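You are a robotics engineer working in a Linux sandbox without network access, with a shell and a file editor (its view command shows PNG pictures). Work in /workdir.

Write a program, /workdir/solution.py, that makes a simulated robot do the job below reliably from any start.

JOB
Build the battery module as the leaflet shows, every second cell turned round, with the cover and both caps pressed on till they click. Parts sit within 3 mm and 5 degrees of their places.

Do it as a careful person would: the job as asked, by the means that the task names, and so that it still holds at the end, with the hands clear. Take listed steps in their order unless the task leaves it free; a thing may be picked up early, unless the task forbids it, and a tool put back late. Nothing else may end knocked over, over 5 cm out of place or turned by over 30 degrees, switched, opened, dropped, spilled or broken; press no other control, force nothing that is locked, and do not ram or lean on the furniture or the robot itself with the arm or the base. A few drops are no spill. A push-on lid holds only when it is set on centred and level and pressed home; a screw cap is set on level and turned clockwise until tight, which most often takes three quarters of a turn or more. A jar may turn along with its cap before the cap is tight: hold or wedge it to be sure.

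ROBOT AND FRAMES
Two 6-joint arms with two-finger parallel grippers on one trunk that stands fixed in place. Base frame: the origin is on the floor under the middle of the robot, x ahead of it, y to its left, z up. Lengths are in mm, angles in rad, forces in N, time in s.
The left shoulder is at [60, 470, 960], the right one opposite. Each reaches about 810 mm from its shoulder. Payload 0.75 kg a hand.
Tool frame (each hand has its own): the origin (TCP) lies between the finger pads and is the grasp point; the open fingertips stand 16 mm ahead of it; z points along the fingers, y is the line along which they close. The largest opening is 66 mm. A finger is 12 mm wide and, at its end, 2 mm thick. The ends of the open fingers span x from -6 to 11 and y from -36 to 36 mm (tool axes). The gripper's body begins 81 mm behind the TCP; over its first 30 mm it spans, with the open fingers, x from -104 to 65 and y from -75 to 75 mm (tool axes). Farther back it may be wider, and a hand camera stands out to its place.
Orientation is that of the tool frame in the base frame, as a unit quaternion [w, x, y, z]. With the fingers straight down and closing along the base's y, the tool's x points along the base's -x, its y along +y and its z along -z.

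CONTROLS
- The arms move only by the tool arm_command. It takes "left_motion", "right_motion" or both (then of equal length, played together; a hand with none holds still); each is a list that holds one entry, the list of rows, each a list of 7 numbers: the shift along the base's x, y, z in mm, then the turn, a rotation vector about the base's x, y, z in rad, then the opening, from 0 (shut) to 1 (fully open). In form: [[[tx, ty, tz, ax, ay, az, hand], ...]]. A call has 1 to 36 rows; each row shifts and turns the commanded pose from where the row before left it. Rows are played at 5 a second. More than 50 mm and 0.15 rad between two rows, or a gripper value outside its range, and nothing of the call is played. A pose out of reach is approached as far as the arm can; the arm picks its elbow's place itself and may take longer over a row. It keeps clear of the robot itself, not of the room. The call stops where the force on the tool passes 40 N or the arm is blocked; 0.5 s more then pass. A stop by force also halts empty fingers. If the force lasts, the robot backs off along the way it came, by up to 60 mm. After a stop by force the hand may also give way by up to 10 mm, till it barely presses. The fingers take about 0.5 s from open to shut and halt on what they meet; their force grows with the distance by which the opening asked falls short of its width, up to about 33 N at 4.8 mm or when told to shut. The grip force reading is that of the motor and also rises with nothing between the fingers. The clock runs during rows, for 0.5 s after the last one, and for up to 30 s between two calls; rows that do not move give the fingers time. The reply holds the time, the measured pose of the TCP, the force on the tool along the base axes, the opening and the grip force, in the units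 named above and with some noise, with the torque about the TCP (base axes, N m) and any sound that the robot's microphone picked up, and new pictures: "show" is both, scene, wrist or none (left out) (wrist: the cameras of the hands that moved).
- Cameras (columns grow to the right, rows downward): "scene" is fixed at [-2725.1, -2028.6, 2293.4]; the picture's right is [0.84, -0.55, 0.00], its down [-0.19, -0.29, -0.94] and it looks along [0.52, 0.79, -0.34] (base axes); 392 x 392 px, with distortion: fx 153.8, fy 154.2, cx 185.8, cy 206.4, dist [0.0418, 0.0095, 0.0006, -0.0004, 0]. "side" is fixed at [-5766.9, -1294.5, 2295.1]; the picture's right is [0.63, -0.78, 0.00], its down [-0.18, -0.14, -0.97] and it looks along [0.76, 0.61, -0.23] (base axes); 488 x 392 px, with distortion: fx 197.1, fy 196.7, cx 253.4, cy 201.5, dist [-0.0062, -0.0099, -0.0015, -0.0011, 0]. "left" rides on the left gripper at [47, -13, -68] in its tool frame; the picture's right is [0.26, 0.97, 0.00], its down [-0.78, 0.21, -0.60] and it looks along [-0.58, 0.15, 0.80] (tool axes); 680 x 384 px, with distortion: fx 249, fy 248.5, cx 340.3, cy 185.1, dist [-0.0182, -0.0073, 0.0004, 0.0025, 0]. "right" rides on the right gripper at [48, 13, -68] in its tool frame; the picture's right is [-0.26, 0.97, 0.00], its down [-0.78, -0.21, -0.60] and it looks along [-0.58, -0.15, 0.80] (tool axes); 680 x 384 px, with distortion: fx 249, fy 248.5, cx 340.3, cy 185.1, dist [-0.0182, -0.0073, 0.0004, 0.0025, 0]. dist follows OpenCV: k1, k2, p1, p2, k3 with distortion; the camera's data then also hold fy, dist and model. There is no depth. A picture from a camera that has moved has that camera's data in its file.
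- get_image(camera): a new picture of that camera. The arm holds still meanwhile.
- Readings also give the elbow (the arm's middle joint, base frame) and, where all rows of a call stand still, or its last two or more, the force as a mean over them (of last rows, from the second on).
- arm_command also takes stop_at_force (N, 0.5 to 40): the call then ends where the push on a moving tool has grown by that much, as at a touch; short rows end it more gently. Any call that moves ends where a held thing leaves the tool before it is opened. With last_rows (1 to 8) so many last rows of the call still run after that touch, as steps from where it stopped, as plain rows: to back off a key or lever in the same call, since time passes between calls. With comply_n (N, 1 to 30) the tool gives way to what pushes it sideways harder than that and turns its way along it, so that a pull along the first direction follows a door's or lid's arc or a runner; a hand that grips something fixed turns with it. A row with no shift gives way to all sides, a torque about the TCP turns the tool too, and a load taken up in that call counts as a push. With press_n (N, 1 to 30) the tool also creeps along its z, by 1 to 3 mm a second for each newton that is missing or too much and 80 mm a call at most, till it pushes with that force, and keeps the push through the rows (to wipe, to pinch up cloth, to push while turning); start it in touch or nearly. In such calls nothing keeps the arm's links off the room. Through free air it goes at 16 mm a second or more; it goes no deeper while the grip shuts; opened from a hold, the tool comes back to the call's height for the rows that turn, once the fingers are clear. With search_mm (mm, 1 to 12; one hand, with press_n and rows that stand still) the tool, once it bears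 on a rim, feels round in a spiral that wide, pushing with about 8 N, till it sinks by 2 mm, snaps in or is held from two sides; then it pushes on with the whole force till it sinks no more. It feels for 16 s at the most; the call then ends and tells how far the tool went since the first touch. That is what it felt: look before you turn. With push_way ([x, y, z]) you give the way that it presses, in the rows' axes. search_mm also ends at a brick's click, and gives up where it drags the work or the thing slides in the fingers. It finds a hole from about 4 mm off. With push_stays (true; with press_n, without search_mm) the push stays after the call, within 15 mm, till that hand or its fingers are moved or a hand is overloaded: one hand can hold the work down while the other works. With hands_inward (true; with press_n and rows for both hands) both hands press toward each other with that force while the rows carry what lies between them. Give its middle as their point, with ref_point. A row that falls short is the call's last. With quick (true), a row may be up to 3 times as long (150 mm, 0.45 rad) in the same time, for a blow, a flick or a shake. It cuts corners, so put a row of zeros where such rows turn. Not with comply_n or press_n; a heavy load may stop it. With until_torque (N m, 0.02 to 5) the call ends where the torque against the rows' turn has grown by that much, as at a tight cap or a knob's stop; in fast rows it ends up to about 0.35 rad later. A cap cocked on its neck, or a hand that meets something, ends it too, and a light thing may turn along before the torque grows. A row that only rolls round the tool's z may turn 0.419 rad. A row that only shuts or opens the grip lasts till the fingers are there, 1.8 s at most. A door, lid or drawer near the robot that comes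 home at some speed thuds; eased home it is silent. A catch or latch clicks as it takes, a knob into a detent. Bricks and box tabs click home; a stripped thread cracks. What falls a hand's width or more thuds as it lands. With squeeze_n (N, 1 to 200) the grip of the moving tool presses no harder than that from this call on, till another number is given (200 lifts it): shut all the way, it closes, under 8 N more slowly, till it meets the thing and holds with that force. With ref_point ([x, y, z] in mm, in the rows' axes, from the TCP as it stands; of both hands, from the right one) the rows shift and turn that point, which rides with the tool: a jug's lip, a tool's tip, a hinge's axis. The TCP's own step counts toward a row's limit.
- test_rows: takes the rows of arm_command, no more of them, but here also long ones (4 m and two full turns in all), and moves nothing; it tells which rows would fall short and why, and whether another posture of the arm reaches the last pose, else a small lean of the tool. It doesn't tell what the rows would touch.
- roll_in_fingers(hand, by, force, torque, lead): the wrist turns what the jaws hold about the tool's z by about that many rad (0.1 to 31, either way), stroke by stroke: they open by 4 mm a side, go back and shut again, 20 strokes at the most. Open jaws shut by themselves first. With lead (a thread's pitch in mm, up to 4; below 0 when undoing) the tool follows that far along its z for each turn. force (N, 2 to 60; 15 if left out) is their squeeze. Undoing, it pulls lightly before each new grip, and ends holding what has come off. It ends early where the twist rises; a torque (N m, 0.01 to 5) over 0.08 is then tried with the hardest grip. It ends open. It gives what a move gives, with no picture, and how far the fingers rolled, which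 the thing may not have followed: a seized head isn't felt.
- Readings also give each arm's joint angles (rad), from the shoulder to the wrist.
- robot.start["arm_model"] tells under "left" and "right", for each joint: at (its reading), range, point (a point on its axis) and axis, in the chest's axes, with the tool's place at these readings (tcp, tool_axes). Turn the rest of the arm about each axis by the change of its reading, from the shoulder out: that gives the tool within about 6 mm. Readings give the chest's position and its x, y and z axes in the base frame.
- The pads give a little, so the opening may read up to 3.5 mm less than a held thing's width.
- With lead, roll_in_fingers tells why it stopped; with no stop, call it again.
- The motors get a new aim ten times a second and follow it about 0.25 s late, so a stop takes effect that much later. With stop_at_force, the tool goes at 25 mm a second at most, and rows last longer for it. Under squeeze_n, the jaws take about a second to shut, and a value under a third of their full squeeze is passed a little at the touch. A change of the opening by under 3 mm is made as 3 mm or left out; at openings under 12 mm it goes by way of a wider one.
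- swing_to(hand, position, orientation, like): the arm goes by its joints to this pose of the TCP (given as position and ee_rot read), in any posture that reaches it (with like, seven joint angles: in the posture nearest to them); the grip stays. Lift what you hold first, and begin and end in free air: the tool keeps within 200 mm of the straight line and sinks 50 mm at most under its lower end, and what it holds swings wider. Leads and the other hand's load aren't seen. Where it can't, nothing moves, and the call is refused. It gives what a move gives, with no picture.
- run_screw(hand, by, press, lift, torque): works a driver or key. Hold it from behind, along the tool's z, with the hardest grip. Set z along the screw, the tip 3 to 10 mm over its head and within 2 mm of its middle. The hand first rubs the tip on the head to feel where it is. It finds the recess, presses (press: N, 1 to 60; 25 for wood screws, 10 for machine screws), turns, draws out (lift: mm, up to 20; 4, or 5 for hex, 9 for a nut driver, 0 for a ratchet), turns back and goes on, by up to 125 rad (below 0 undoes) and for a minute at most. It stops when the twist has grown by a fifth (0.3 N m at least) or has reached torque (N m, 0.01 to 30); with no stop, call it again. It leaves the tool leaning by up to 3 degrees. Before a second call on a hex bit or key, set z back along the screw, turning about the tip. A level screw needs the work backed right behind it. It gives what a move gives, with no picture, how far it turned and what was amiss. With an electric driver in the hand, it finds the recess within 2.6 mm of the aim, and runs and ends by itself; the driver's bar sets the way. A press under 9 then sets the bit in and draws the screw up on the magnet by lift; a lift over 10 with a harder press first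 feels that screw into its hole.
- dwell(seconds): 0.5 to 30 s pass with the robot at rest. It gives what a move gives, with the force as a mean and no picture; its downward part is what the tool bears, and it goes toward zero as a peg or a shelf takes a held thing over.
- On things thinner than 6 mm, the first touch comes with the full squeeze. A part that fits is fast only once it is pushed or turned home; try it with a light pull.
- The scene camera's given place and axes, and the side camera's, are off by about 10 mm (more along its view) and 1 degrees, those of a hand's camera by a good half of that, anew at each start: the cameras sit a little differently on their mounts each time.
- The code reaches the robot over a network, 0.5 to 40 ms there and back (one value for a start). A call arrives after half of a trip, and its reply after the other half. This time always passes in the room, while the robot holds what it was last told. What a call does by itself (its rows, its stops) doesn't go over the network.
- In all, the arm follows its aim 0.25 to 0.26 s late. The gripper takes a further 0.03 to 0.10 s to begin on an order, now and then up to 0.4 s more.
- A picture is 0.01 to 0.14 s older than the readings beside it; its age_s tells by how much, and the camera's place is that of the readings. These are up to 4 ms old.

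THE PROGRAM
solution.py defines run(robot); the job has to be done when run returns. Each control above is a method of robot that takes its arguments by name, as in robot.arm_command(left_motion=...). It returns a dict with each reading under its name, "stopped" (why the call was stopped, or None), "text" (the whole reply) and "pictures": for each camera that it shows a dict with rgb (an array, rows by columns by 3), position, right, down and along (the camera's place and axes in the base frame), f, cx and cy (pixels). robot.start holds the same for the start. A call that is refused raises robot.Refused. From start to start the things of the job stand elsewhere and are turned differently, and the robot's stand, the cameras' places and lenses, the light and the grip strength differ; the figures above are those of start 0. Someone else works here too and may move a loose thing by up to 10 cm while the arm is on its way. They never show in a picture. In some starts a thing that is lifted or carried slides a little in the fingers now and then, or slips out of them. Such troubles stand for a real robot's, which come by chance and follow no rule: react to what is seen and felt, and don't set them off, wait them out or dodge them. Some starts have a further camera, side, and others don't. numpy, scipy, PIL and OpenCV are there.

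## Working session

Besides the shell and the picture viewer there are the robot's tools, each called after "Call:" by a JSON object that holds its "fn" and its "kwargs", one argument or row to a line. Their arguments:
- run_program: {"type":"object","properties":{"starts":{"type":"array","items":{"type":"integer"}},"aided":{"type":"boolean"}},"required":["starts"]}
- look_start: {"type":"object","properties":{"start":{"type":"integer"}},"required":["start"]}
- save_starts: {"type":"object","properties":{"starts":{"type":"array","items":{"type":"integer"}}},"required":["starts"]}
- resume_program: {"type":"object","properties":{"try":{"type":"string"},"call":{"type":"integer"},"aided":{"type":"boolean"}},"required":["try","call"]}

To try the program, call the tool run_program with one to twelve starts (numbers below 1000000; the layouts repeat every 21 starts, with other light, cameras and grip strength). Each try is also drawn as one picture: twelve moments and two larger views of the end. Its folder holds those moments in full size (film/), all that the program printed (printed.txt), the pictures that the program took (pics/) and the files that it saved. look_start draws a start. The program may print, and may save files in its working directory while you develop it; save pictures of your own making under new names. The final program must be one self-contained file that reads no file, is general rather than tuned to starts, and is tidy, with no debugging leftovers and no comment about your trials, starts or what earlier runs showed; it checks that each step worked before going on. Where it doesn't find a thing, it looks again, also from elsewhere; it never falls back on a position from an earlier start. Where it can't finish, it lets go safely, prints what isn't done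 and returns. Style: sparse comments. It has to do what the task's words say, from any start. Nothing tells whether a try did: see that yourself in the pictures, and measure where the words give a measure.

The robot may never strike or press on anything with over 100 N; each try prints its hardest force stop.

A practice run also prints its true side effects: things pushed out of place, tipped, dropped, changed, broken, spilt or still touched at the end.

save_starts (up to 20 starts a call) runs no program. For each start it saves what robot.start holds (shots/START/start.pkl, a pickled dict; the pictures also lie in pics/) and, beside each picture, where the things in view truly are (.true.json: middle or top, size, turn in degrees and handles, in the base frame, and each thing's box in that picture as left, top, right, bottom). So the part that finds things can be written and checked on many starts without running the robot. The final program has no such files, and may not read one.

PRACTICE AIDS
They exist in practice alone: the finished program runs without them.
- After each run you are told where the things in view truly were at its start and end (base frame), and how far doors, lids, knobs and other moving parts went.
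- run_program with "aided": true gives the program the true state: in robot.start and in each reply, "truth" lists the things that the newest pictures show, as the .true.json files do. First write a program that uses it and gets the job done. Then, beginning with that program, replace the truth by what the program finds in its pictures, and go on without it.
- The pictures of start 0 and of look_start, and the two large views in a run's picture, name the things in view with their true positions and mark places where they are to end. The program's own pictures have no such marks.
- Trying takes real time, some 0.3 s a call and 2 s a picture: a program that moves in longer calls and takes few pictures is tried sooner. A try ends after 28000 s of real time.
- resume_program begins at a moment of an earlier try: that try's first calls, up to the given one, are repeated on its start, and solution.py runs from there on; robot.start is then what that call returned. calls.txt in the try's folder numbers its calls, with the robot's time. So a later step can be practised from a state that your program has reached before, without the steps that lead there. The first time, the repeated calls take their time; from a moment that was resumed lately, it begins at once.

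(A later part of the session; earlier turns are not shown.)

```bash
cd /workdir && cat src/a_geometry.py src/e_arm.py
```

```text
"""Builds the battery module: four cells, three separators, three links, the cover and two caps.

Parts are found with the hand cameras and measured by fitting their drawn edges to the pictures.
The same sightings calibrate the arms. Every part is carried with a grasp that suits both its pick
and its place, by way of the table where no single grasp does. Lengths are in mm, angles in rad.
"""
import itertools
from collections import namedtuple
from functools import lru_cache

import cv2
import numpy as np
from scipy.spatial import ConvexHull
from scipy.spatial.transform import Rotation

TABLE = 740.0
UP = np.array([0.0, 0.0, 1.0])


class Trouble(Exception):
    """Something did not work and may be tried again."""


class Stuck(Exception):
    """The job cannot go on."""


# ---------------------------------------------------------------- frames

def turn(axis, angle):
    c, s = np.cos(angle), np.sin(angle)
    i, j = (axis + 1) % 3, (axis + 2) % 3
    R = np.zeros(np.shape(angle) + (3, 3))
    R[..., axis, axis] = 1
    R[..., i, i] = R[..., j, j] = c
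    R[..., i, j], R[..., j, i] = -s, s
    return R


def frame(p=(0, 0, 0), R=np.eye(3)):
    p = np.asarray(p, float)
    T = np.zeros(np.broadcast_shapes(p.shape[:-1], R.shape[:-2]) + (4, 4))
    T[..., :3, :3], T[..., :3, 3], T[..., 3, 3] = R, p, 1
    return T


def planar(x, y, z, yaw=0.0):
    return frame((x, y, z), turn(2, yaw))


HALF_TURN = planar(0, 0, 0, np.pi)


def inv(T):
    R = np.swapaxes(T[..., :3, :3], -1, -2)
    return frame(-(R @ T[..., :3, 3:])[..., 0], R)


def apply(T, P):
    P = np.asarray(P, float)
    if P.ndim == 1:
        return T[..., :3, :3] @ P + T[..., :3, 3]
    return P @ np.swapaxes(T[..., :3, :3], -1, -2) + T[..., None, :3, 3]


def shifted(T, d):
    return frame(T[..., :3, 3] + d, T[..., :3, :3])


def exp(d):
    return frame(d[:3], cv2.Rodrigues(np.array(d[3:], float))[0])


def log(T):
    return np.r_[T[:3, 3], rotvec(T[:3, :3])]


def rotvec(R):
    v = np.array([R[2, 1] - R[1, 2], R[0, 2] - R[2, 0], R[1, 0] - R[0, 1]]) / 2
    s, c = np.linalg.norm(v), (np.trace(R) - 1) / 2
    if c < -0.9:
        return Rotation.from_matrix(R).as_rotvec()
    return v if s < 1e-9 else v * np.arctan2(s, c) / s


def adjoint(T):
    R, (x, y, z) = T[:3, :3], T[:3, 3]
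    A = np.zeros((6, 6))
    A[:3, :3] = A[3:, 3:] = R
    A[:3, 3:] = np.array([[0, -z, y], [z, 0, -x], [-y, x, 0]]) @ R
    return A


def wrap(angle):
    return (angle + np.pi) % (2 * np.pi) - np.pi


def norm(v):
    return np.linalg.norm(v, axis=-1)


def tool_down(heading, tilt=0.0):
    """Fingers down, leaning by tilt toward the heading, with the camera behind them."""
    return turn(2, heading) @ turn(1, np.pi - tilt)


# ---------------------------------------------------------------- kinematics

SHOULDER = {"left": np.array([60.0, 470.0, 960.0]), "right": np.array([60.0, -470.0, 960.0])}
SIGN = {"left": np.array([-1, 1, 1, -1, 1, -1]), "right": np.ones(6)}
UPPER_ARM, FOREARM, HAND, BEND = 305.94, 300.0, 200.0, np.arctan2(60, 300)
LOW = np.array([-1.9, -1.7, 0.40, -2.95, 0.22, -2.95])
HIGH = np.array([1.9, 1.215, 3.0, 2.95, 2.1, 2.95])


def chain(q):
    """Tool pose about the shoulder, with each joint's axis and a point on it."""
    q = np.moveaxis(np.asarray(q, float), -1, 0)
    waist = turn(2, q[0])
    fore = waist @ turn(1, q[1] + q[2])
    rolled = fore @ turn(2, q[3])
    R = rolled @ turn(1, q[4]) @ turn(2, q[5])
    elbow = (waist @ turn(1, q[1] + BEND))[..., 2] * UPPER_ARM
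    wrist = elbow + fore[..., 2] * FOREARM
    axes = [waist[..., 2], waist[..., 1], waist[..., 1], fore[..., 2], rolled[..., 1], R[..., 2]]
    points = [0 * elbow, 0 * elbow, elbow, wrist, wrist, wrist]
    return frame(wrist + R[..., 2] * HAND, R), np.stack(axes, -2), np.stack(points, -2)


def inverse(T):
    """Joint angles for a tool pose about the shoulder; the elbow is straight where it is too far."""
    w = T[..., :3, 3] - HAND * T[..., :3, 2]
    d = norm(w)
    upper = np.arccos(np.clip((UPPER_ARM ** 2 + d * d - FOREARM ** 2) / (2 * UPPER_ARM * d), -1, 1))
    lower = np.arccos(np.clip((FOREARM ** 2 + d * d - UPPER_ARM ** 2) / (2 * FOREARM * d), -1, 1))
    pitch, waist = np.arccos(w[..., 2] / d), np.arctan2(w[..., 1], w[..., 0])
    M = np.swapaxes(turn(2, waist) @ turn(1, pitch + lower), -1, -2) @ T[..., :3, :3]
    return np.stack([waist, pitch - upper - BEND, upper + lower + BEND, np.arctan2(M[..., 1, 2], M[..., 0, 2]),
                     np.arccos(np.clip(M[..., 2, 2], -1, 1)), np.arctan2(M[..., 2, 1], -M[..., 2, 0])], -1)


def slack(q):
    return np.minimum(q - LOW, HIGH - q).min(-1)
# ---------------------------------------------------------------- arms

OPEN = 66.0
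STIFFNESS = np.array([43.0, 265.0, 227.0, 10.4, 37.0, 10.4])
FRICTION = np.array([0.12, 3.0, 1.2, 0.04, 0.12, 0.04])
JITTER = np.array([1.3, 2.2, 2.5, 5.0, 5.0, 4.0]) * 1e-3
SUBSETS = [np.flatnonzero(bits) for bits in itertools.product((0, 1), repeat=6)][1:]


def stairs(before, path):
    """Postures, and whether each is a stair.

    With the arm nearly straight, the friction of shoulder and elbow turning against each other
    reads as an overload. They take turns there, the rising one first.
    """
    for q in path:
        d = q - before
        if min(q[2], before[2]) < 0.95 and d[1] * d[2] < 0 and min(abs(d[1]), abs(d[2])) > 3e-4:
            half, waiting = before + d / 2, 1 + int(d[2] > 0)
            half[[waiting, 3 - waiting]] = before[waiting], q[3 - waiting]
            half[4] -= (half[1] + half[2] - before[1] - before[2] - (d[1] + d[2]) / 2) * np.cos(q[3])
            yield half, True
            yield q, True
        else:
            yield q, False
        before = q


class Arm:
    """One arm: its calibration, and joint-level control that allows for sag and friction."""

    def __init__(self, robot, side):
        self.robot, self.side = robot, side
        self.errors = np.zeros(18)  # base pose, joint offsets, tool pose
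        self.opening, self.weight = 1.0, 0.0
        self.learnt = np.zeros((2, 6))
        self.take(robot.start)
        self.aim, self.lost = self.q.copy(), True
        self.held, self.snaps = None, 0
        view = View(robot.start["pictures"][side])
        self.told_mount = inv(self.read) @ view.read
        self.mount, self.mount_match = view.find_mount(self.told_mount, self.width)

    def take(self, reply):
        side = self.side
        q = np.array(reply[side + "_joint angles"])[[0, 1, 3, 4, 5, 6]] * SIGN[side]
        w, x, y, z = reply[side + "_ee_rot"]
        self.read = frame(reply[side + "_position"], Rotation.from_quat([x, y, z, w]).as_matrix())
        T, axes, points = chain(q)  # the tool's position is read more finely than the joints
        J = np.vstack([np.cross(axes, T[:3, 3] - points).T / 160, axes.T])
        r = np.r_[(self.read[:3, 3] - SHOULDER[side] - T[:3, 3]) / 160, rotvec(self.read[:3, :3] @ T[:3, :3].T)]
        self.q = q + np.linalg.solve(J.T @ J + np.eye(6), J.T @ r)
        self.width = reply[side + "_width"]
        self.force = np.array(reply.get(side + "_mean force", reply[side + "_wrist_force"]))
        self.reply = reply

    def call(self, control, **arguments):
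        try:
            self.take(getattr(self.robot, control)(**arguments))
        except self.robot.Refused as refusal:
            raise Trouble(str(refusal)) from refusal
        self.snaps += "snap" in self.reply["text"]

    def base(self):
        return shifted(exp(self.errors[:6]), SHOULDER[self.side])

    def pose(self, q):
        return self.base() @ chain(q + self.errors[6:12])[0] @ exp(self.errors[12:])

    def forearm(self, q):
        q = q + self.errors[6:12]
        return self.base() @ frame(chain(q)[2][..., 3, :], turn(2, q[..., 0]) @ turn(1, q[..., 1] + q[..., 2]))

    def joints(self, T):
        return inverse(inv(self.base()) @ T @ inv(exp(self.errors[12:]))) - self.errors[6:12]

    def tool(self):
        return self.pose(self.q)

    def view(self):
        view = View(self.reply["pictures"][self.side])
        view.free &= view.outside_fingers(self.mount, self.width)
        view.q = inverse(frame(self.read[:3, 3] - SHOULDER[self.side], (view.read @ inv(self.told_mount))[:3, :3]))
        return view

    def jacobian(self, q, point):
        _, axes, points = chain(q + self.errors[6:12])
        base = self.base()
        axes = axes @ base[:3, :3].T
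        return np.vstack([np.cross(axes, point - apply(base, points)).T, axes.T])

    def give(self, q, force):
        """How far the joints yield to a force on the fingertips."""
        return self.jacobian(q, apply(self.pose(q), (0, 0, 10)))[:3].T @ force * 1e-3 / STIFFNESS

    def lag(self, q, way):
        """How far each joint is off its command while it moves the given way (1, -1, or 0 for at ease)."""
        T, _, points = chain(q)
        lever = (1.1 * np.hypot(*points[3, :2]) + 0.7 * np.hypot(*T[:2, 3])) * 1e-3
        forward = np.array([-3, 4, 0, -3, -4, -3])
        backward = np.array([3, 7 + 44 * lever, 13, 3, 2, 3])
        own = (forward * 1e-3 + self.learnt[0]) * (1 + way) / 2 + (backward * 1e-3 + self.learnt[1]) * (1 - way) / 2
        return own + self.give(q, -self.weight * UP)

    def play(self, aims, rest=1, look=False):
        """Commands these joint angles one after the other, a row each or more."""
        rows, before = [], self.aim
        for aim in aims:
            for n in itertools.count(1):
                T = chain(np.linspace(before, aim, n + 1))[0]
                steps = [np.r_[b[:3, 3] - a[:3, 3], rotvec(b[:3, :3] @ a[:3, :3].T)] for a, b in zip(T, T[1:])]
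                if all(norm(s[:3]) < 48 and norm(s[3:]) < 0.145 for s in steps):
                    break
            rows += zip(steps, np.linspace(before, aim, n + 1)[1:])
            before = aim
        rows += [(np.zeros(6), before)] * rest
        for i in range(0, len(rows), 36):
            part = rows[i:i + 36]
            motion = [[[float(v) for v in step] + [float(self.opening)] for step, _ in part]]
            show = "wrist" if look and i + 36 >= len(rows) else "none"
            self.call("arm_command", show=show, **{self.side + "_motion": motion})
            self.aim = part[-1][1]
            if self.reply["stopped"] or "out of reach" in self.reply["text"]:
                self.aim, self.lost = self.q - np.clip(0, self.lag(self.q, 1), self.lag(self.q, -1)), True
                return False
        return True

    def swing(self, q):
        """Goes by the joints to an absolute command."""
        aim = q - self.lag(q, 0)
        T = shifted(chain(aim)[0], SHOULDER[self.side])
        x, y, z, w = Rotation.from_matrix(T[:3, :3]).as_quat().tolist()
        like = np.insert(aim * SIGN[self.side], 2, 0).tolist()
        self.call("swing_to", hand=self.side, position=T[:3, 3].tolist(), orientation=[w, x, y, z], like=like)
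        self.aim, self.lost = aim, bool(self.reply["stopped"])

    def follow(self, path, learn=0.0, rest=0, look=False):
        """Runs along a list of joint angles, leading each joint by its friction, and eases off at the end."""
        aims, at, last = [], self.q, np.zeros(6)
        for q, stair in stairs(self.q, path):
            way = np.sign(q - at) * (np.abs(q - at) > 3e-4)
            at, last = np.where(way, q, at), np.where(way, way, last)
            lead = np.where((way == 0) & stair & [0, 1, 1, 0, 0, 0], -0.3 * last, last)
            aims += [at - self.lag(q, lead)] * (3 if stair else 1)
        aims += aims[-1:] * 2 + [at - self.lag(at, 0)]
        start = self.q
        done = self.play(aims, rest, look)
        if done and learn:
            miss = np.clip(self.q - at, -0.012, 0.012)
            change = np.where(np.abs(self.q - start) < 5e-4, miss - 1e-3 * last, learn * miss)
            for j in np.flatnonzero(last):
                self.learnt[int(last[j] < 0), j] += change[j]
        return done

    def glide(self, legs, speed=40.0, **options):
        """Runs along legs of joint angles, easing into and out of each; speed is in mm a row."""
        path = []
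        for leg in legs:
            steps = np.maximum(norm(np.diff(self.pose(leg)[:, :3, 3], axis=0)), 330 * np.abs(np.diff(leg, axis=0)).max(1))
            s = np.r_[0, np.cumsum(steps)]
            if s[-1] > 0.5:
                u = np.linspace(0, 1, int(1.4 * s[-1] / speed) + 3)[1:]
                u = s[-1] * (0.4 * u + 0.3 - 0.3 * np.cos(np.pi * u))
                path += list(np.transpose([np.interp(u, s, q) for q in leg.T]))
        return self.follow(path or [self.q], **options)

    def dip(self, depth):
        """Lowers the hand by the shoulder alone, which keeps it from straying sideways."""
        angle = -depth / self.jacobian(self.q, self.tool()[:3, 3])[2, 1]
        return self.follow([self.q + angle * s * np.eye(6)[1] for s in (1 / 3, 2 / 3, 1)])

    def felt(self, tip):
        """The force on the tip that best explains how far the joints yield, and the torques left over."""
        A = self.jacobian(self.q, apply(self.tool(), tip))[:3].T * 1e-3
        torque = STIFFNESS * (self.q - self.aim - self.lag(self.q, 0))
        force = np.linalg.lstsq(A / FRICTION[:, None], torque / FRICTION, rcond=None)[0]
        return force, torque - A @ force

    def lean(self, q, tip, force):
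        """Bears straight down with this force on what the tip touches in the posture q."""
        torque = self.jacobian(q, apply(self.pose(q), tip))[2] * 1e-3 * force + self.felt(tip)[1]
        return self.play(np.linspace(self.aim, q - self.lag(q, 0) - torque / STIFFNESS, 5)[1:], 4)

    def grip(self, width, rows=4, look=False):
        self.opening = np.clip(width / OPEN, 0, 1)
        return self.play([], rows, look)

    def holds(self):
        return self.width > max(self.held.width - 5, 0.6)

    def error(self, goal, held):
        return log(inv(goal) @ self.tool() @ held)

    def settle(self, goal, held, tolerance, tries=10):
        """Nudges single joints till the frame held (in the tool) lies at the goal within the tolerance."""
        tolerance = np.array(tolerance, float)
        for _ in range(tries):
            e = self.error(goal, held) / tolerance
            if np.abs(e).max() < 1:
                return True
            J = np.kron(np.eye(2), goal[:3, :3].T) @ self.jacobian(self.q, goal[:3, 3]) / tolerance[:, None]
            best = np.inf, None
            for use in SUBSETS:
                A = J[:, use]
                step = -np.linalg.solve(A.T @ A + 300 * np.eye(len(use)), A.T @ e)
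                cost = ((e + A @ step) ** 2).sum() + 0.3 * ((A * JITTER[use]) ** 2).sum() + 300 * step @ step
                if cost < best[0] and np.abs(step).max() > 5e-4:
                    best = cost, np.bincount(use, step, 6)
            if best[1] is None or not self.follow([self.q + best[1]], learn=0.4):
                break
        return np.abs(self.error(goal, held) / tolerance).max() < 1
```

```bash
cd /workdir && cat src/i_job.py src/h_steps.py
```

```text
# ---------------------------------------------------------------- the job

# Where the left hand surveys the table from: x, y, z, heading and tilt in degrees. The right hand mirrors it.
SURVEY = [(270, 560, 1040, 0, -15), (290, 330, 1040, -5, -20), (290, 110, 1030, -15, -10), (440, 90, 1000, -40, 0),
          (470, 250, 1010, 20, -10), (500, 480, 1020, -10, -10), (420, 330, 1020, -100, -20)]
PARKED = (310, 500, 1030, 0, 0)
SEATED = np.diag([0.8, 0.5, 0.8, 0.015, 0.03, 0.015]) ** 2
SLIPPED = np.diag([3, 0.5, 3, 0.02, 0.1, 0.02]) ** 2
IN_SEAT = (1, 1, 1.2, 0.02, 0.02, 0.02)
WEIGHT = {"cell": 5.0}
PECKS, ATTEMPTS = 14, 16
FORCES = (6, 12, 16, 20, 23, 26, 28, 30, 32)


class Held:
    """A part between the fingers, with its pose in the tool frame."""

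    def __init__(self, kind, pose, width, firm):
        self.kind, self.shape, self.pose, self.width, self.firm = kind, SHAPES[kind], pose, width, firm


def posture(arm, x, y, z, heading, tilt):
    s = np.sign(SHOULDER[arm.side][1])
    return arm.joints(frame((x, s * y, z), tool_down(np.radians(s * heading), np.radians(tilt))))


class Job:
    def __init__(self, robot):
        self.arms = [Arm(robot, side) for side in SHOULDER]
        self.world, self.steps = World(self.arms), leaflet_steps()
        self.misses, self.planner, self.active = [], None, self.arms[0]

    # ------------------------------------------------------------ moving and looking

    def travel(self, arm, q, look=False, without=()):
        for other in self.arms:
            if other is not arm and norm(other.tool()[:3, 3] - other.pose(posture(other, *PARKED))[:3, 3]) > 60:
                self.park(other)
        self.active = arm
        self.move(arm, q, look, without)

    def move(self, arm, q, look=False, without=()):
        legs = route(self.world, arm, arm.q, q, arm.held, arm.width, without)
        if legs is None:
            raise Trouble("no clear way")
        speed = 28 if arm.held else 42
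        if arm.lost:
            self.glide(arm, legs[:1], speed)
            arm.swing(legs[1][0])
            legs = legs[1:]
        self.glide(arm, legs, speed, learn=0.3, look=look)

    def glide(self, arm, legs, speed, **options):
        if not arm.glide(legs, speed, **options):
            raise Trouble(arm.reply["stopped"] or "out of reach")
        if arm.held and not arm.holds():
            raise Trouble(f"the {arm.held.kind} slipped out")

    def park(self, arm):
        self.move(arm, posture(arm, *PARKED))

    def shift(self, arm, T, speed=12, **options):
        self.glide(arm, [straight(arm, arm.tool(), T)], speed, **options)

    def see(self, arm):
        view = arm.view()
        self.world.observe(arm, view)
        view.bare = self.world.map(arm, view)
        snap(view, self.world.scene(arm, view), "see")  # DBG
        return view

    def survey(self):
        views = []
        for arm in self.arms:
            arm.swing(posture(arm, *PARKED))
        for arm in self.arms:
            for spot in SURVEY:
                if arm.glide([np.linspace(arm.q, posture(arm, *spot), 20)], learn=0.3, look=True):
                    views.append((arm, arm.view()))
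            arm.glide([np.linspace(arm.q, posture(arm, *PARKED), 20)], learn=0.3)
        self.world.take_stock(views)

    def look_at(self, point, distances, earlier=(), without=()):
        """Takes a picture of the point, from a side other than the earlier places of the camera."""
        options = [(cost + sum(4 * max(1 - norm(eye - e) / 130, 0) for e in earlier) + 0.7 * (arm is not self.active), arm, q)
                   for arm in self.arms for cost, q, eye in viewpoints(self.world, arm, point, distances, without)]
        for _, arm, q in sorted(options, key=lambda o: o[0])[:8]:
            if route(self.world, arm, arm.q, q, None, arm.width) is not None:
                self.travel(arm, q)
                arm.grip(OPEN, 3, look=True)
                return self.see(arm)

    def hunt(self, kind):
        """Looks for a lacking part: round its last place, where the mat has been hidden, and then all over."""
        world, eyes = self.world, []
        odds = 1 + 8.0 * (world.mat < 1)
        if kind in world.lost:
            odds += 60 * np.exp(-(norm(world.grid - world.lost[kind]) / 110) ** 2)
        spots = frame(np.dstack([world.grid, np.full(odds.shape, TABLE + 5)]).reshape(-1, 3))
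        odds *= world.table & (clearance(spots, np.zeros((1, 4)), solids(world), False).reshape(odds.shape) > 5)
        for _ in range(14):
            spot = world.grid.reshape(-1, 2)[cv2.blur(odds, (31, 31)).argmax()]
            view = self.look_at(np.r_[spot, TABLE + 10], (230, 320, 420), eyes)
            dbg("hunt", kind, spot, view is not None)  # DBG
            odds *= 1 - 0.6 * np.exp(-(norm(world.grid - spot) / 120) ** 2)
            if view:
                eyes.append(view.pose[:3, 3])
                odds[view.bare] *= 0.1
            if kind not in world.lacking():
                return
        raise Trouble(f"no {kind} found")

    # ------------------------------------------------------------ picking

    def shunned(self, arm, thing):
        G = grasps(thing.kind)
        costs = np.zeros(len(G.cost))
        for a, T in self.misses:
            costs += 2.5 * (a is arm) * (np.abs((thing.pose @ G.pose - T) * (100, 100, 100, 1)).max((1, 2)) < 25)
        return costs

    def hover(self, arm, T):
        """A posture drawn back from this tool pose, so that the camera shows what the fingers were at."""
        for back, up in ((45, 12), (35, 22), (60, 30), (20, 25), (0, 30)):
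            q = arm.joints(within_reach(arm, shifted(T @ frame((0, 0, -back)), up * UP)))
            if room(arm, q[None], hand_balls(OPEN), solids(self.world))[0] > 4 and route(self.world, arm, arm.q, q, None, arm.width):
                return q

    def fetch(self, step):
        things = [thing for thing in self.world.all(step.kind) if thing.loose]
        things = [thing for thing in things if norm((thing.pose - step.place(self.world))[:2, 3]) < 60] or things
        if not things:
            return self.hunt(step.kind)
        self.planner = Planner(self.world, step)
        for plan in self.planner.picks(things, self.shunned)[:12]:
            arm, G = plan.arm, grasps(step.kind)
            pose, width = G.pose[plan.grasp], G.width[plan.grasp]
            T = plan.thing.pose @ planar(0, 0, 0, plan.tweak.skew) @ pose
            hover = self.hover(arm, T)
            if hover is not None:
                dbg("pick", step.name, arm.side, plan.thing.pose[:3, 3], "cost %.1f" % plan.cost, plan.tweak, plan.final, "tilt %.0f" % np.degrees(np.arccos(-pose[2, 2])), width)  # DBG
                return self.pick(plan, Held(step.kind, inv(pose), width, G.cost[plan.grasp] < SHAKY), hover)
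        for thing in things:
            self.look_at(apply(thing.pose, thing.shape.middle), (170, 250), without=[thing])
        raise Trouble(f"no way to pick the {step.kind}")

    def pick(self, plan, held, hover):
        arm, thing = plan.arm, plan.thing
        before, opening = thing.pose, min(held.width + 2 * plan.tweak.spare, OPEN)
        self.travel(arm, hover)
        arm.grip(OPEN, 3, look=True)
        view = self.see(arm)
        pose = thing.pose @ planar(0, 0, 0, plan.tweak.skew)
        T = pose @ inv(held.pose)
        if thing not in self.world.things or norm((thing.pose - before)[:3, 3]) > 12:
            return dbg("moved")  # DBG
            return
        self.misses.append((arm, T))
        if thing not in view.measured:
            self.look_at(apply(thing.pose, thing.shape.middle), (170, 250), [view.pose[:3, 3]], [thing])
            raise Trouble(f"the {thing.kind} does not show clearly")
        if room(arm, arm.joints(T[None]), hand_balls(opening), solids(self.world, [thing]))[0] < 0:
            raise Trouble(f"something is in the way of the {thing.kind}")
        pad = frame(apply(T, PAD), pose[:3, :3])
        arm.grip(opening, 2)
        over = arm.joints(shifted(T, 18 * UP))
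        leg = straight(arm, arm.tool(), arm.pose(over))
        if room(arm, leg, hand_balls(arm.width), solids(self.world)).min() > 3:
            self.glide(arm, [leg], 14, learn=0.3)
        else:
            self.move(arm, over)
        arm.settle(shifted(pad, 18 * UP), inv(T) @ pad, (2.5, 2.5, 3, 0.03, 0.03, 0.03), 3)
        self.shift(arm, T, 8)
        arm.settle(pad, inv(T) @ pad, (1.5, 1.5, 1.2, 0.03, 0.03, 0.03), 5)
        dbg("at pick", arm.error(pad, inv(T) @ pad))  # DBG
        arm.grip(0, 6)
        dbg("width", arm.width, arm.error(pad, inv(T) @ pad))  # DBG
        if not max(held.width - 4.5, 0.6) < arm.width < held.width + 9:
            arm.grip(max(opening, arm.width + 8))
            raise Trouble(f"missed the {thing.kind}")
        held.pose = inv(arm.tool()) @ pose
        held.pose[1, 3] -= apply(held.pose @ inv(pose), pad[:3, 3])[1]
        self.world.remove(thing)
        arm.held, arm.weight = held, WEIGHT.get(thing.kind, 0.0)
        self.shift(arm, shifted(arm.tool(), 40 * UP), 10, look=True)
        self.check_grip(arm, 1)
        self.misses.pop()

    def check_grip(self, arm, firm=0.25):
        """Measures how the part sits in the fingers. Only a clearly better fit counts as a slip."""
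        view, held = arm.view(), arm.held
        view.pose = arm.pose(view.q) @ arm.mount
        others, A = self.world.scene(arm, view)[:-1], adjoint(inv(frame(-PAD) @ held.pose))
        expected = inv(arm.mount) @ held.pose
        best = view.fit(held.shape, expected, A @ SEATED @ A.T * firm ** 2, others, (10, 5, 3) if firm > 0.5 else (3,))
        bar = 1.2 * best.match + 0.05 if best else 0
        for angle in (0, 0.25, -0.25, 0.5, -0.5):
            if bar < 0.92:
                start = inv(arm.mount) @ frame(PAD, turn(1, angle)) @ frame(-PAD) @ held.pose
                fit = view.fit(held.shape, start, A @ SLIPPED @ A.T, others, (24, 12, 6, 3, 3))
                if fit and fit.match > bar:
                    dbg("slip?", best and best.match, fit.match)  # DBG
                    best, bar = fit, fit.match + 0.02
        dbg("grip", best and (best.match, best.hits, log(inv(expected) @ best.pose)), arm.width)  # DBG
        snap(view, [(held.shape, best.pose if best else expected)] + others, "grip")  # DBG
        if best is None or best.match < 0.4:
            raise Trouble(f"the {held.kind} does not show in the fingers")
        held.pose = arm.mount @ best.pose

    # ------------------------------------------------------------ placing

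    def unload(self, arm, step):
        held = arm.held
        for plan in itertools.islice(self.planner.places(arm, held.firm), 8):
            height = step.gates[0].height + 20 if plan.final else 15
            above = arm.joints(within_reach(arm, shifted(plan.goal, height * UP) @ inv(held.pose)))
            if route(self.world, arm, arm.q, above, held, arm.width) is not None:
                dbg("place", step.name, plan.goal[:3, 3], "cost %.1f" % plan.cost, plan.lift, plan.final)  # DBG
                self.travel(arm, above, look=True)
                checkpoint(self, "above")  # DBG
                return self.insert(arm, step, plan) if plan.final else self.set_down(arm, plan.goal)
        raise Trouble(f"no way to place the {held.kind}")

    def set_down(self, arm, place):
        held = arm.held
        self.check_grip(arm)
        self.shift(arm, shifted(place, 5 * UP) @ inv(held.pose), 8, learn=0.3)
        arm.settle(shifted(place, 5 * UP), held.pose, (6, 6, 3, 0.02, 0.02, 0.08), 4)
        self.shift(arm, shifted(arm.tool(), (TABLE - 2 - (arm.tool() @ held.pose)[2, 3]) * UP), 4)
        T = arm.tool() @ held.pose
        dbg("set down", log(inv(place) @ T))  # DBG
        self.release(arm, 8)
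        self.world.add(Thing(held.kind, planar(*T[:2, 3], TABLE, np.arctan2(T[1, 0], T[0, 0])), NEARBY))
        self.shift(arm, shifted(arm.tool(), 35 * UP))

    def release(self, arm, spare):
        arm.grip(arm.held.width + 2 * spare, 4)
        arm.held, arm.weight = None, 0.0

    def loosen(self):
        """Allows for the module having given a little."""
        self.world.renew(self.world.all("case")[0])
        for step in self.steps:
            step.thing = step.thing and self.world.renew(step.thing)

    def expect(self, step, pose):
        self.world.remove(step.thing)
        step.thing = None
        self.loosen()
        step.thing = self.world.add(Thing(step.kind, pose, IN_SEAT, loose=False))

    def pass_gate(self, arm, goal, gate):
        """Pecks at the likeliest spot that is left till the part sinks in, and tells where that was."""
        held, spots = arm.held, np.stack(np.mgrid[-4:4.1:0.5, -4:4.1:0.5], -1).reshape(-1, 2)
        height, play = gate.height, np.array([gate.x, gate.y])
        chance = 1 / (1 + norm(spots) ** 2 / 4) ** 2
        fits = np.exp(-(((spots[:, None] - spots) / play) ** 2).sum(2) / 1.5)
        size = held.shape.high - held.shape.low
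        tolerance = np.r_[0.55 * play, 1.5, 0.017, 0.017, 0.8 * play.min() / size[:2].max() if held.shape.turns else 0.3]
        for peck in range(PECKS):
            aim = goal @ frame(np.r_[spots[(fits @ chance).argmax()], 0])
            self.shift(arm, shifted(aim, (height + 4) * UP) @ inv(held.pose), 8)
            ok = arm.settle(shifted(aim, (height + 3) * UP), held.pose, tolerance, 6)
            before = arm.error(goal, held.pose)
            arm.dip(before[2] - height + 7)
            after = arm.error(goal, held.pose)
            dbg("gate", height, log(inv(goal) @ aim)[:2], ok, before, after, arm.force)  # DBG
            if after[2] < height - gate.drop:
                return aim
            chance *= 1 - 0.85 * fits[norm(spots - (2 * before + after)[:2] / 3).argmin()]
            self.shift(arm, shifted(arm.tool(), (height + 4 - after[2]) * UP), 4, look=True)
            self.check_grip(arm)
        raise Trouble(f"the {held.kind} does not go in")

    def insert(self, arm, step, plan):
        held, own = arm.held, inv(step.seat(self.world)) @ plan.goal
        self.check_grip(arm)
        self.see(arm)
        goal = step.seat(self.world) @ own
        for gate in step.gates:
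            if gate.height > plan.lift:
                goal = self.pass_gate(arm, goal, gate)
        if step.kind in CLICKING:
            goal = shifted(goal, max(arm.error(goal, held.pose)[2], 0) * UP)
        elif arm.error(goal, held.pose)[2] > plan.lift + 1:
            self.shift(arm, shifted(goal, plan.lift * UP) @ inv(held.pose), 6)
        dbg("end", arm.error(goal, held.pose), arm.force)  # DBG
        self.release(arm, 3)
        self.expect(step, goal @ frame(R=inv(own)[:3, :3] @ turn(2, np.arctan2(own[1, 0], own[0, 0]))))
        T = arm.tool()
        self.shift(arm, shifted(T, 25 * UP))
        hover = self.hover(arm, T)
        if hover is not None:
            self.move(arm, hover)
            arm.grip(OPEN, 3, look=True)
            self.see(arm)
        dbg("placed", step.thing.seen, step.offset(self.world), true(step))  # DBG

    # ------------------------------------------------------------ pressing and checking

    def press(self, step, forces):
        """Presses straight down on a part's top, harder and harder till it clicks; tells how proud it stands then."""
        seat = step.seat(self.world)
        goal = frame(np.r_[(seat if step.kind in SMALL else step.thing.pose)[:2, 3], seat[2, 3] + TOPS[step.kind]])
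        proud = max(step.offset(self.world)[2], 0)
        for arm, T, tip in pokes(self.world, goal[:3, 3], [step.thing], self.active)[:8]:
            above = arm.joints(shifted(T, (proud + 20) * UP))
            if route(self.world, arm, arm.q, above, None, arm.width) is not None:
                break
        else:
            raise Trouble(f"no way to press the {step.kind}")
        self.travel(arm, above)
        arm.grip(0, 3)
        held = inv(T) @ goal
        self.shift(arm, shifted(T, (proud + 7) * UP), 8)
        arm.settle(shifted(goal, (proud + 6) * UP), held, (1.2, 1.2, 2.5, 0.04, 0.04, 0.1), 6)
        for _ in range(3):
            height = arm.error(goal, held)[2]
            arm.dip(min(height + 4, 14))
            if height < 10:
                break
        q, snaps, touch = arm.q, arm.snaps, arm.error(goal, held)
        dbg("touch", arm.side, np.degrees(np.arccos(-T[2, 2])), touch)  # DBG
        for force in forces:
            pressed = arm.lean(q, tip, force)
            now = arm.error(goal, held)
            dbg("lean", force, now[:3], arm.force, arm.felt(tip)[0])  # DBG
            home = arm.snaps > snaps if step.kind in CLICKING else now[2] < 1.5
            if home or not pressed or norm((now - touch)[:2]) > 6:
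                break
        step.clicked |= arm.snaps > snaps
        arm.lean(q, tip, 0)
        self.expect(step, shifted(seat, (not home) * max(now[2], 0) * UP))
        self.shift(arm, shifted(arm.tool(), 25 * UP))
        return home

    def inspect(self, step):
        """Looks at a part in the module, from several sides if need be, and tells whether it is in its place."""
        eyes = []
        while True:
            distance, angle, _ = step.offset(self.world)
            if step.thing.seen and step.thing.favour >= 0 and distance < 2.7 and angle < 0.07:
                return True
            if len(eyes) == 2:
                return False
            view = self.look_at(apply(step.thing.pose, TOPS[step.kind] * UP), (120, 160), eyes, [step.thing])
            eyes.append(view.pose[:3, 3] if view else np.zeros(3))
            dbg("inspect", step.thing.seen, step.offset(self.world), true(step))  # DBG

    def finish(self, step):
        if step.kind in CLICKING + ("link",) and not step.pressed:
            step.pressed = any(self.press(step, FORCES) for _ in range(3))
            if not step.pressed:
                raise Stuck(f"the {step.kind} does not go home")
        step.done = self.inspect(step)
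        if not step.done:
            raise Stuck(f"the {step.kind} is not in its place")

    def recover(self):
        for arm in self.arms:
            if arm.held and not arm.holds():
                self.world.lost[arm.held.kind] = (arm.tool() @ arm.held.pose)[:2, 3]
                arm.held, arm.weight = None, 0.0

    def achieve(self, step):
        for _ in range(ATTEMPTS):
            checkpoint(self, step.name)  # DBG
            carrier = next((arm for arm in self.arms if arm.held), None)
            try:
                if carrier:
                    self.unload(carrier, step)
                elif not self.world.all("case"):
                    self.hunt("case")
                elif step.thing is None:
                    self.fetch(step)
                else:
                    self.finish(step)
                    return
            except Trouble as trouble:
                dbg("TROUBLE", str(trouble)[:100])  # DBG
                self.recover()
        raise Stuck(step.name)
# ---------------------------------------------------------------- the leaflet's steps

FLOOR, RIB, WASHER, COVER, HOLE = 5.0, 25.0, 104.0, 92.2, 27.0
# A narrow on a part's way down: its height over the seat, the play along x and y, and the drop that shows it is passed.
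Gate = namedtuple("Gate", "height x y drop", defaults=[3.5])
GATES = {"cell": [Gate(95, 3.0, 1.6), Gate(56, 2.6, 1.6), Gate(18, 2.6, 1.5)],
         "separator": [Gate(76.5, 3.0, 1.2), Gate(36, 2.8, 2.0)], "link": [Gate(12, 1.6, 1.6)],
         "cover": [Gate(8.2, 1.0, 2.0, 2.8)], "red cap": [Gate(6, 1.2, 1.2, 2.3)], "black cap": [Gate(6, 1.2, 1.2, 2.3)]}
CLICKING = ("cover", "red cap", "black cap")
TOPS = {"cell": 95.0, "separator": 93.2, "link": 16.0, "cover": 51.0, "red cap": 22.0, "black cap": 22.0}


class Step:
    """A part's place in the case's frame, and how far above it the fingers may let go.

    A part that sits on others follows them where they are a little off.
    """

    def __init__(self, name, kind, x, y, z, yaw, lifts=(0,), leans=(0,), on=()):
        self.name, self.kind, self.pose, self.lifts, self.leans, self.on = name, kind, planar(x, y, z, yaw), lifts, leans, on
        self.gates, self.thing = GATES[kind], None
        self.clicked = self.pressed = self.done = False

    def place(self, world):
        return world.all("case")[0].pose @ self.pose

    def seat(self, world):
        place, shift = self.place(world), np.zeros(3)
        for step in self.on:
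            point = np.r_[self.pose[0, 3], step.pose[1, 3] if len(self.on) > 1 else self.pose[1, 3], self.pose[2, 3]]
            shift += apply(step.thing.pose @ inv(step.pose), point) - apply(place @ inv(self.pose), point)
        return shifted(place, np.clip(shift / max(len(self.on), 1), -2.5, 2.5) * (1, 1, 0))

    def goals(self, world):
        """The poses that would do, with a cost for those that lean."""
        turns = SHAPES[self.kind].turns or 12
        return [(self.seat(world) @ frame(R=turn(2, k * 2 * np.pi / turns) @ turn(0, a) @ turn(1, b)), 12 * (abs(a) + abs(b)))
                for k in range(turns) for a in self.leans for b in self.leans]

    def offset(self, world):
        """How far the part is from its place, in mm and rad, and how far it stands proud of it."""
        T = inv(self.place(world)) @ self.thing.pose
        yaw, turns = np.arctan2(T[1, 0], T[0, 0]), self.thing.shape.turns
        T = T @ planar(0, 0, 0, (wrap(yaw * turns) / turns if turns else 0) - yaw)
        shift = apply(T, self.thing.shape.middle) - self.thing.shape.middle
        return norm(shift), norm(rotvec(T[:3, :3])), shift[2]


def leaflet_steps():
    slot = {k: (2.5 - k) * PITCH for k in (1, 2, 3, 4)}
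    cells = {k: Step(f"cell {k}", "cell", 0, slot[k], FLOOR, 0 if k % 2 else np.pi, (0, 4, 8, 11, 14)) for k in (1, 3, 2, 4)}
    separators = [Step(f"separator {k}", "separator", 0, (2 - k) * PITCH, RIB, 0, (0, 4, 8, 14, 20)) for k in (1, 2, 3)]
    links = [Step(f"link {k}-{k + 1}", "link", POST if k % 2 else -POST, (2 - k) * PITCH, WASHER, np.pi / 2,
                  (0, 3, 5, 7), (0, -0.14, 0.14), (cells[k], cells[k + 1])) for k in (1, 3, 2)]
    cover = Step("cover", "cover", 0, 0, COVER, 0)
    caps = [Step(kind, kind, -POST, slot[k], COVER + HOLE, 0, on=(cover,)) for kind, k in (("black cap", 1), ("red cap", 4))]
    return [*cells.values(), *separators, *links, cover, *caps]
```

```bash
cd /workdir && cat src/g_plan.py
```

```text
# ---------------------------------------------------------------- planning

Grasp = namedtuple("Grasp", "pose width cost")
Tweak = namedtuple("Tweak", "lift skew spare rise", defaults=[30])
Plan = namedtuple("Plan", "cost arm thing grasp tweak goal lift final")
# Jaws that close askew turn a part into line, which brings far parts within reach.
PICKS = [Tweak(0, 0, 8)] + [Tweak(0, s * skew, 26) for skew in (0.15, 0.3, 0.45, 0.6) for s in (1, -1)]
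ROBOT_BODY = (frame(), np.array([[(-300, 205), (-700, 700), (500, 800)]], float))
PAD = np.array([3.5, 0, 10])
SHAKY = 7.0  # a grasp that costs this much only serves to bring a part nearer


def finger_points():
    points = []
    for z in (16, 13, 10, 6, 2, -3, -8, -14, -20, -27, -34, -42, -52, -62):
        back, front, outer = -0.8 + 0.366 * (z - 16), 8.9 - 0.2 * (z - 16), min(2.3 - 0.43 * (z - 16), 28)
        for x in np.linspace(back, front if z > -45 else 30, 3 if z > -10 else 5):
            points += [(x, 0.1 * (16 - z), z), (x, outer, z)]
        points += [(x, outer / 2, z) for x in (back, front) if z < 4]
    return np.array(points)


FINGER_POINTS = finger_points()
BODY_BALLS = np.array([(x, y, -80, 22) for x in (-12, 12) for y in (-55, -28, 0, 28, 55)]
                      + [(0, 0, z, 42) for z in (-115, -150, -185, -215)] + [(47, y, -74, 21) for y in (-13, 13)]
                      + [(x, y, -104, 26) for x in (-50, -82) for y in (-8, 8)], float)

FOREARM_BALLS = np.array([(0, 0, -z, 36) for z in (40, 85, 130, 175)], float)


def hand_balls(width, held=None):
    """Balls (x, y, z, radius) that cover the hand and what it holds, in the tool frame."""
    points = [(FINGER_POINTS + (0, width / 2, 0)) * (1, s, 1) for s in (1, -1)]
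    if held:
        points.append(apply(held.pose, part_balls(held.kind)[:, :3]))
    points = np.vstack(points)
    return np.vstack([np.c_[points, np.zeros(len(points))], BODY_BALLS])


@lru_cache(None)
def part_balls(kind):
    return np.vstack([list(itertools.product(*(np.linspace(a, b, int((b - a) / 22) + 2) for a, b in extent), [0]))
                      for extent in SHAPES[kind].boxes])


def solids(world, without=()):
    return [(t.pose, t.shape.boxes) for t in world.things if t not in without] + world.boards + [ROBOT_BODY]


def clearance(poses, balls, obstacles, table=True):
    """The least gap, 30 at most, that the balls have at each of these poses."""
    P = np.float32(apply(poses, balls[:, :3]))
    radii = np.broadcast_to(np.float32(balls[:, 3]), P.shape[:2])
    gaps = np.minimum(P[..., 2] - TABLE - radii, 30) if table else np.full(P.shape[:2], 30.0)
    for pose, boxes in obstacles:
        Q = apply(np.float32(inv(pose)), P)
        low, high = boxes[..., 0].min(0), boxes[..., 1].max(0)
        near = (np.abs(Q - (low + high) / 2) - (high - low) / 2).max(-1) < radii + 30
        d = np.abs(Q[near][:, None] - boxes.mean(2)) - np.ptp(boxes, axis=2) / 2
        d = norm(np.maximum(d, 0)) + np.minimum(d.max(-1), 0)
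        gaps[near] = np.minimum(gaps[near], d.min(1, initial=99) - radii[near])
    return gaps.min(1)


def room(arm, q, balls, obstacles):
    return np.minimum(clearance(arm.pose(q), balls, obstacles), clearance(arm.forearm(q), FOREARM_BALLS, obstacles))


@lru_cache(None)
def grasps(kind):
    """Tool poses in the part's frame, with the width gripped and a cost."""
    across, along = (0, np.pi), (np.pi / 2, -np.pi / 2)
    round_about = np.arange(12) * np.pi / 6
    cap = [(round_about, 24, 0, 10, 0)]
    families = {"cell": [(across, 28, 0, 83, 0), ([0], 28, -12, 83, 1.2), ([np.pi], 28, 12, 83, 1.2),
                         (round_about, 6.4, POST, 100, SHAKY), (round_about, 6.4, -POST, 100, SHAKY)],
                "separator": [(across, 3, 0, 81, 0)], "link": [(across, 18.2, 0, 5, 0), (along, 16.2, 0, 8, 0.2)],
                "cover": [(along, 14, 0, 37, 0), (across, 56, 0, 37, 0.5)], "red cap": cap, "black cap": cap}[kind]
    found = []
    for headings, width, x, tip, cost in families:
        for heading, tilt, flip in itertools.product(headings, np.radians(range(0, 80, 5)), (0, np.pi)):
            R = tool_down(heading, tilt) @ turn(2, flip)
            p = (x, 0, 0) - R @ PAD
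            p[2] = tip - (FINGER_POINTS[:6] * (1, 0, 1) @ R[2]).min()
            found.append((frame(p, R), width, cost + (tilt / 0.8) ** 2))
    return Grasp(*map(np.array, zip(*found)))


def strain(q):
    """A cost for postures near the joints' limits; endless beyond them."""
    _, shoulder, elbow, roll, pitch, spin = np.moveaxis(q, -1, 0)
    soft = np.maximum([12 * (shoulder - 1.12), 4 * (1.1 - elbow), 8 * (0.8 - elbow), 3 * (0.55 - pitch), np.abs(spin) - 2.6], 0).sum(0)
    return np.where(slack(q) > 0.02, soft + 0.1 * roll ** 2, np.inf)


def crowding(gap, least):
    return np.where(gap > least, 0.15 * np.maximum(6 - gap, 0), np.inf)


def grasp_costs(arm, kind, G, pose, obstacles, tweaks, least, wanted=True):
    """The cost of each wanted grasp of a part at this pose, and the tweak that gives it."""
    costs, chosen = np.full(len(G.cost), np.inf), np.zeros(len(G.cost), int)
    for k, tweak in enumerate(tweaks):
        raised = shifted(pose, tweak.lift * UP)
        turned = raised @ planar(0, 0, 0, tweak.skew)
        overlap = max(-clearance(turned[None], part_balls(kind), obstacles, False)[0], 0) if tweak.skew else 0
        if overlap > 22:
            continue
        T = turned @ G.pose
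        q = arm.joints(T)
        reach = np.maximum(strain(q), strain(arm.joints(shifted(T, (tweak.rise - tweak.lift) * UP))))
        reach += 0.02 * tweak.lift + 5 * abs(tweak.skew) + 0.3 * overlap
        for width in np.unique(G.width):
            todo = np.flatnonzero(wanted & (reach < costs) & (G.width == width))
            if len(todo):
                balls = hand_balls(min(width + 2 * tweak.spare, OPEN))
                own = clearance(T[todo], balls, [(raised, SHAPES[kind].boxes)], False) + 3 * (not tweak.skew)
                cost = reach[todo] + crowding(np.minimum(room(arm, q[todo], balls, obstacles), own), least)
                better = cost < costs[todo]
                costs[todo[better]], chosen[todo[better]] = cost[better], k
    return costs, chosen


def staging_places(world, kind, obstacles):
    """Upright poses on the bare mat, well clear of its edges and of other things."""
    free = cv2.distanceTransform(np.uint8(world.table & (world.mat >= 1)), cv2.DIST_L2, 5) * MAP_STEP
    radius, turns = norm(SHAPES[kind].high[:2]), SHAPES[kind].turns
    spots = world.grid[::5, ::5][free[::5, ::5] > radius + 12]
    gaps = clearance(frame(np.c_[spots, np.full(len(spots), TABLE + 5)]), np.array([(0, 0, 0, radius)]), obstacles, False)
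    yaws = np.arange(0, 2 * np.pi / turns - 0.01, np.pi / 8) if turns else np.arange(12) * np.pi / 6
    return np.array([planar(x, y, TABLE, yaw) for x, y in spots[gaps > 14] for yaw in yaws]).reshape(-1, 4, 4)


class Planner:
    """Ways to bring a part to a step's place, straight or by way of the table."""

    def __init__(self, world, step):
        self.world, self.step, self.kind = world, step, step.kind
        self.placing = {arm: self.finals(arm, grasps(self.kind)) for arm in world.arms}

    def finals(self, arm, G):
        """For each grasp, the cost of the best goal, that goal, and the lift at which to let go."""
        goals, tweaks = self.step.goals(self.world), [Tweak(lift, 0, 2.5, self.step.gates[0].height + 10) for lift in self.step.lifts]
        obstacles = solids(self.world, [self.step.thing])
        tried = [grasp_costs(arm, self.kind, G, goal, obstacles, tweaks, 0.8, G.cost < SHAKY) for goal, _ in goals]
        costs = np.array([own + extra for (own, _), (_, extra) in zip(tried, goals)])
        return costs.min(0), [(goals[k][0], tweaks[tried[k][1][i]].lift) for i, k in enumerate(costs.argmin(0))]

    def picks(self, things, shunned):
        """Plans that begin with a pick, best first."""
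        G, found, picking = grasps(self.kind), [], {}
        for arm, thing in itertools.product(self.world.arms, things):
            cost, tweak = grasp_costs(arm, self.kind, G, thing.pose, solids(self.world, [thing]), PICKS, 2)
            picking[arm, thing] = cost + G.cost + shunned(arm, thing), tweak
            total, ends = picking[arm, thing][0] + self.placing[arm][0], self.placing[arm][1]
            found += [Plan(total[i], arm, thing, i, PICKS[tweak[i]], *ends[i], True)
                      for i in np.argsort(total)[:6] if np.isfinite(total[i])]
        if min([plan.cost for plan in found], default=np.inf) > 4:
            for (arm, thing), (cost, tweak) in picking.items():
                found += [Plan(total, arm, thing, i, PICKS[tweak[i]], place, 0, False)
                          for total, i, place in self.detours(arm, G, cost, thing.pose, solids(self.world, [thing]))]
        return sorted(found, key=lambda plan: plan.cost)

    def places(self, arm, final):
        """Plans for the part that the arm holds, best first."""
        G = Grasp(inv(arm.held.pose)[None], np.array([arm.held.width]), np.zeros(1))
        (cost,), (end,) = self.finals(arm, G)
        if np.isfinite(cost) and final:
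            yield Plan(cost, arm, None, 0, None, *end, True)
        found = self.detours(arm, G, G.cost, arm.tool(), solids(self.world))
        for total, _, place in sorted(found, key=lambda f: f[0]):
            yield Plan(total, arm, None, 0, None, place, 0, False)

    def detours(self, arm, first, costs, start, obstacles):
        """Places on the table that one of the first grasps reaches and from which the goal can be reached."""
        if self.kind == "separator" or np.isinf(costs).all():
            return []
        G, found, places = grasps(self.kind), [], staging_places(self.world, self.kind, obstacles)

        def leg(arm, G, own):
            best = np.argsort(own)[:30]
            return (strain(arm.joints(places[:, None] @ G.pose[best])) + own[best]).min(1)

        onward = np.min([leg(a, G, G.cost + self.placing[a][0]) for a in self.world.arms], 0)
        again = leg(arm, G, G.cost) + 15
        rough = leg(arm, first, costs) + np.minimum(onward, again) + 0.002 * norm(places[:, :2, 3] - start[:2, 3])
        for _ in range(12):
            if rough.min(initial=np.inf) == np.inf:
                break
            k = rough.argmin()
            rough[norm(places[:, :2, 3] - places[k, :2, 3]) < 30] += 0.7
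            rough[k] = np.inf
            down = costs + grasp_costs(arm, self.kind, first, places[k], obstacles, [Tweak(0, 0, 4)], 3, costs < costs.min() + 3)[0]
            then = min((G.cost + self.placing[a][0] + grasp_costs(a, self.kind, G, places[k], obstacles, PICKS[:1], 4,
                                                                  np.isfinite(self.placing[a][0]))[0]).min() for a in self.world.arms)
            if np.isfinite(down.min() + min(then, again[k])):
                found.append((down.min() + min(then, again[k]) + 3, down.argmin(), places[k]))
        return found


def pokes(world, point, without, favourite):
    """Arms and tool poses that put the shut fingertips on a point, with the hand in line with the arm; best first."""
    found, obstacles = [], solids(world, without)
    for arm in world.arms:
        d = point - arm.base()[:3, 3]
        for side, tilt, flip in itertools.product((0, 0.2, -0.2), np.radians(range(10, 65, 5)), (0, 1)):
            R = tool_down(np.arctan2(d[1], d[0]) + side, tilt) @ turn(2, flip * np.pi)
            tip = FINGER[1, 1 - flip] * (1, 0, 1)
            T = frame(point - R @ tip, R)
            q = arm.joints(np.array([T, shifted(T, 25 * UP)]))
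            cost = strain(q).max() + (tilt / 0.8) ** 2 + 4 * abs(side) + 0.5 * flip + 0.5 * (arm is not favourite)
            if np.isfinite(cost):
                found.append((cost + crowding(room(arm, q[:1], hand_balls(0), obstacles)[0], 1.5), arm, T, tip))
    return [f[1:] for f in sorted(found, key=lambda f: f[0]) if np.isfinite(f[0])]


def within_reach(arm, T):
    """The pose, drawn in toward the shoulder where it is too far."""
    d = apply(T, (0, 0, -HAND)) - arm.base()[:3, 3]
    level = norm(d[..., :2])
    excess = np.maximum(level - np.sqrt(np.maximum(598 ** 2 - d[..., 2] ** 2, 1)), 0)
    return shifted(T, -d * (1, 1, 0) * (excess / level)[..., None])


def straight(arm, A, B, step=6.0):
    d = log(inv(A) @ B)
    count = int(max(norm(d[:3]) / step, norm(d[3:]) / 0.04)) + 1
    return arm.joints(within_reach(arm, np.array([A @ exp(d * s) for s in np.linspace(0, 1, count + 1)])))


def crossings(arm, a, b):
    """Ways from one posture to another: level ones first, round either way, then straight in the joints."""
    A, B, shoulder = arm.pose(a), arm.pose(b), arm.base()[:3, 3]
    s = np.linspace(0, 1, 41)
    ends = np.array([apply(T, (0, 0, -HAND)) - shoulder for T in (A, B)])
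    r, azimuth, z = (np.interp(s, (0, 1), v) for v in (norm(ends[:, :2]), np.arctan2(ends[:, 1], ends[:, 0]), ends[:, 2]))
    wrist = shoulder + np.c_[r * np.cos(azimuth), r * np.sin(azimuth), z]
    D = B[:3, :3] @ A[:3, :3].T
    yaw = np.arctan2(D[1, 0] - D[0, 1], D[0, 0] + D[1, 1])
    for swing in (yaw, yaw - np.copysign(2 * np.pi, yaw)):
        lean = rotvec(turn(2, -swing) @ D)
        R = turn(2, swing * s) @ Rotation.from_rotvec(lean * s[:, None]).as_matrix() @ A[:3, :3]
        yield arm.joints(within_reach(arm, frame(wrist + HAND * R[:, :, 2], R)))
    yield np.linspace(a, b, 41)


def route(world, arm, start, goal, held, width, without=()):
    """Legs of joint angles that lead clear of everything: up, across and down. None if there are none."""
    A, B = arm.pose(start), arm.pose(goal)
    balls, obstacles = hand_balls(width, held), solids(world, without)
    ends = room(arm, np.array([start, goal]), balls, obstacles)
    drop = max(T[2, 3] - (apply(T, balls[:, :3])[:, 2] - balls[:, 3]).min() for T in (A, B))
    fallback = None
    low, high = [0, 50, 90], [135, 160, 190, 230, 280]
    for height in TABLE + drop + np.array(low + high if norm((A - B)[:2, 3]) < 120 else high + low[::-1]):
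        up = straight(arm, A, shifted(A, max(height - A[2, 3], 0) * UP), 12)
        down = straight(arm, shifted(B, max(height - B[2, 3], 0) * UP), B, 12)
        if any(not sound(leg) or room(arm, leg, balls, obstacles).min() < min(end, 6) - 2
               for leg, end in zip((up, down), ends)):
            continue
        for across in crossings(arm, up[-1], down[0]):
            T = arm.pose(across)
            travelled = np.minimum(norm(T[:, :3, 3] - T[0, :3, 3]), norm(T[:, :3, 3] - T[-1, :3, 3]))
            if sound(across) and (room(arm, across, balls, obstacles) > np.minimum(8 + 0.3 * travelled, 24)).all():
                if not held or (T[:, 2, :3] @ A[2, :3]).min() > min(B[2, :3] @ A[2, :3], 0.94) - 0.01:
                    return up, across, down
                fallback = fallback or (up, across, down)
    return fallback


def sound(path):
    return slack(path).min() > min(slack(path[0]), slack(path[-1]), 0) - 0.03 and np.abs(np.diff(path, axis=0)).max() < 0.45


def viewpoints(world, arm, point, distances, without=()):
    """Postures, with their costs, from which the camera sees the point between the open fingers."""
    R = np.array([tool_down(heading, tilt) @ turn(2, flip) for heading in np.arange(16) * np.pi / 8
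                  for tilt in np.radians([0, 15, 30, 45]) for flip in (0, np.pi)])
    T = np.concatenate([frame(point - R @ apply(arm.mount, (0, -0.08 * d, d)), R) for d in distances])
    q, rays = arm.joints(T), apply(T, arm.mount[:3, 3]) - point
    cost = strain(q) + 3 * (1 - rays[:, 2] / norm(rays)) + norm(rays) / 150 + 0.4 * np.abs(q - arm.q).max(1)
    keep = np.flatnonzero(np.isfinite(cost) & (rays[:, 2] > 0.5 * norm(rays)))
    keep = keep[room(arm, q[keep], hand_balls(OPEN), solids(world)) > 18]
    sight = point + np.linspace(0.12, 0.8, 16)[:, None, None] * rays[keep]
    gaps = clearance(frame(sight.reshape(-1, 3)), np.zeros((1, 4)), solids(world, without), False)
    cost[keep] += 0.2 * np.maximum(10 - gaps.reshape(16, -1).min(0), 0)
    return [(cost[i], q[i], point + rays[i]) for i in keep]
```

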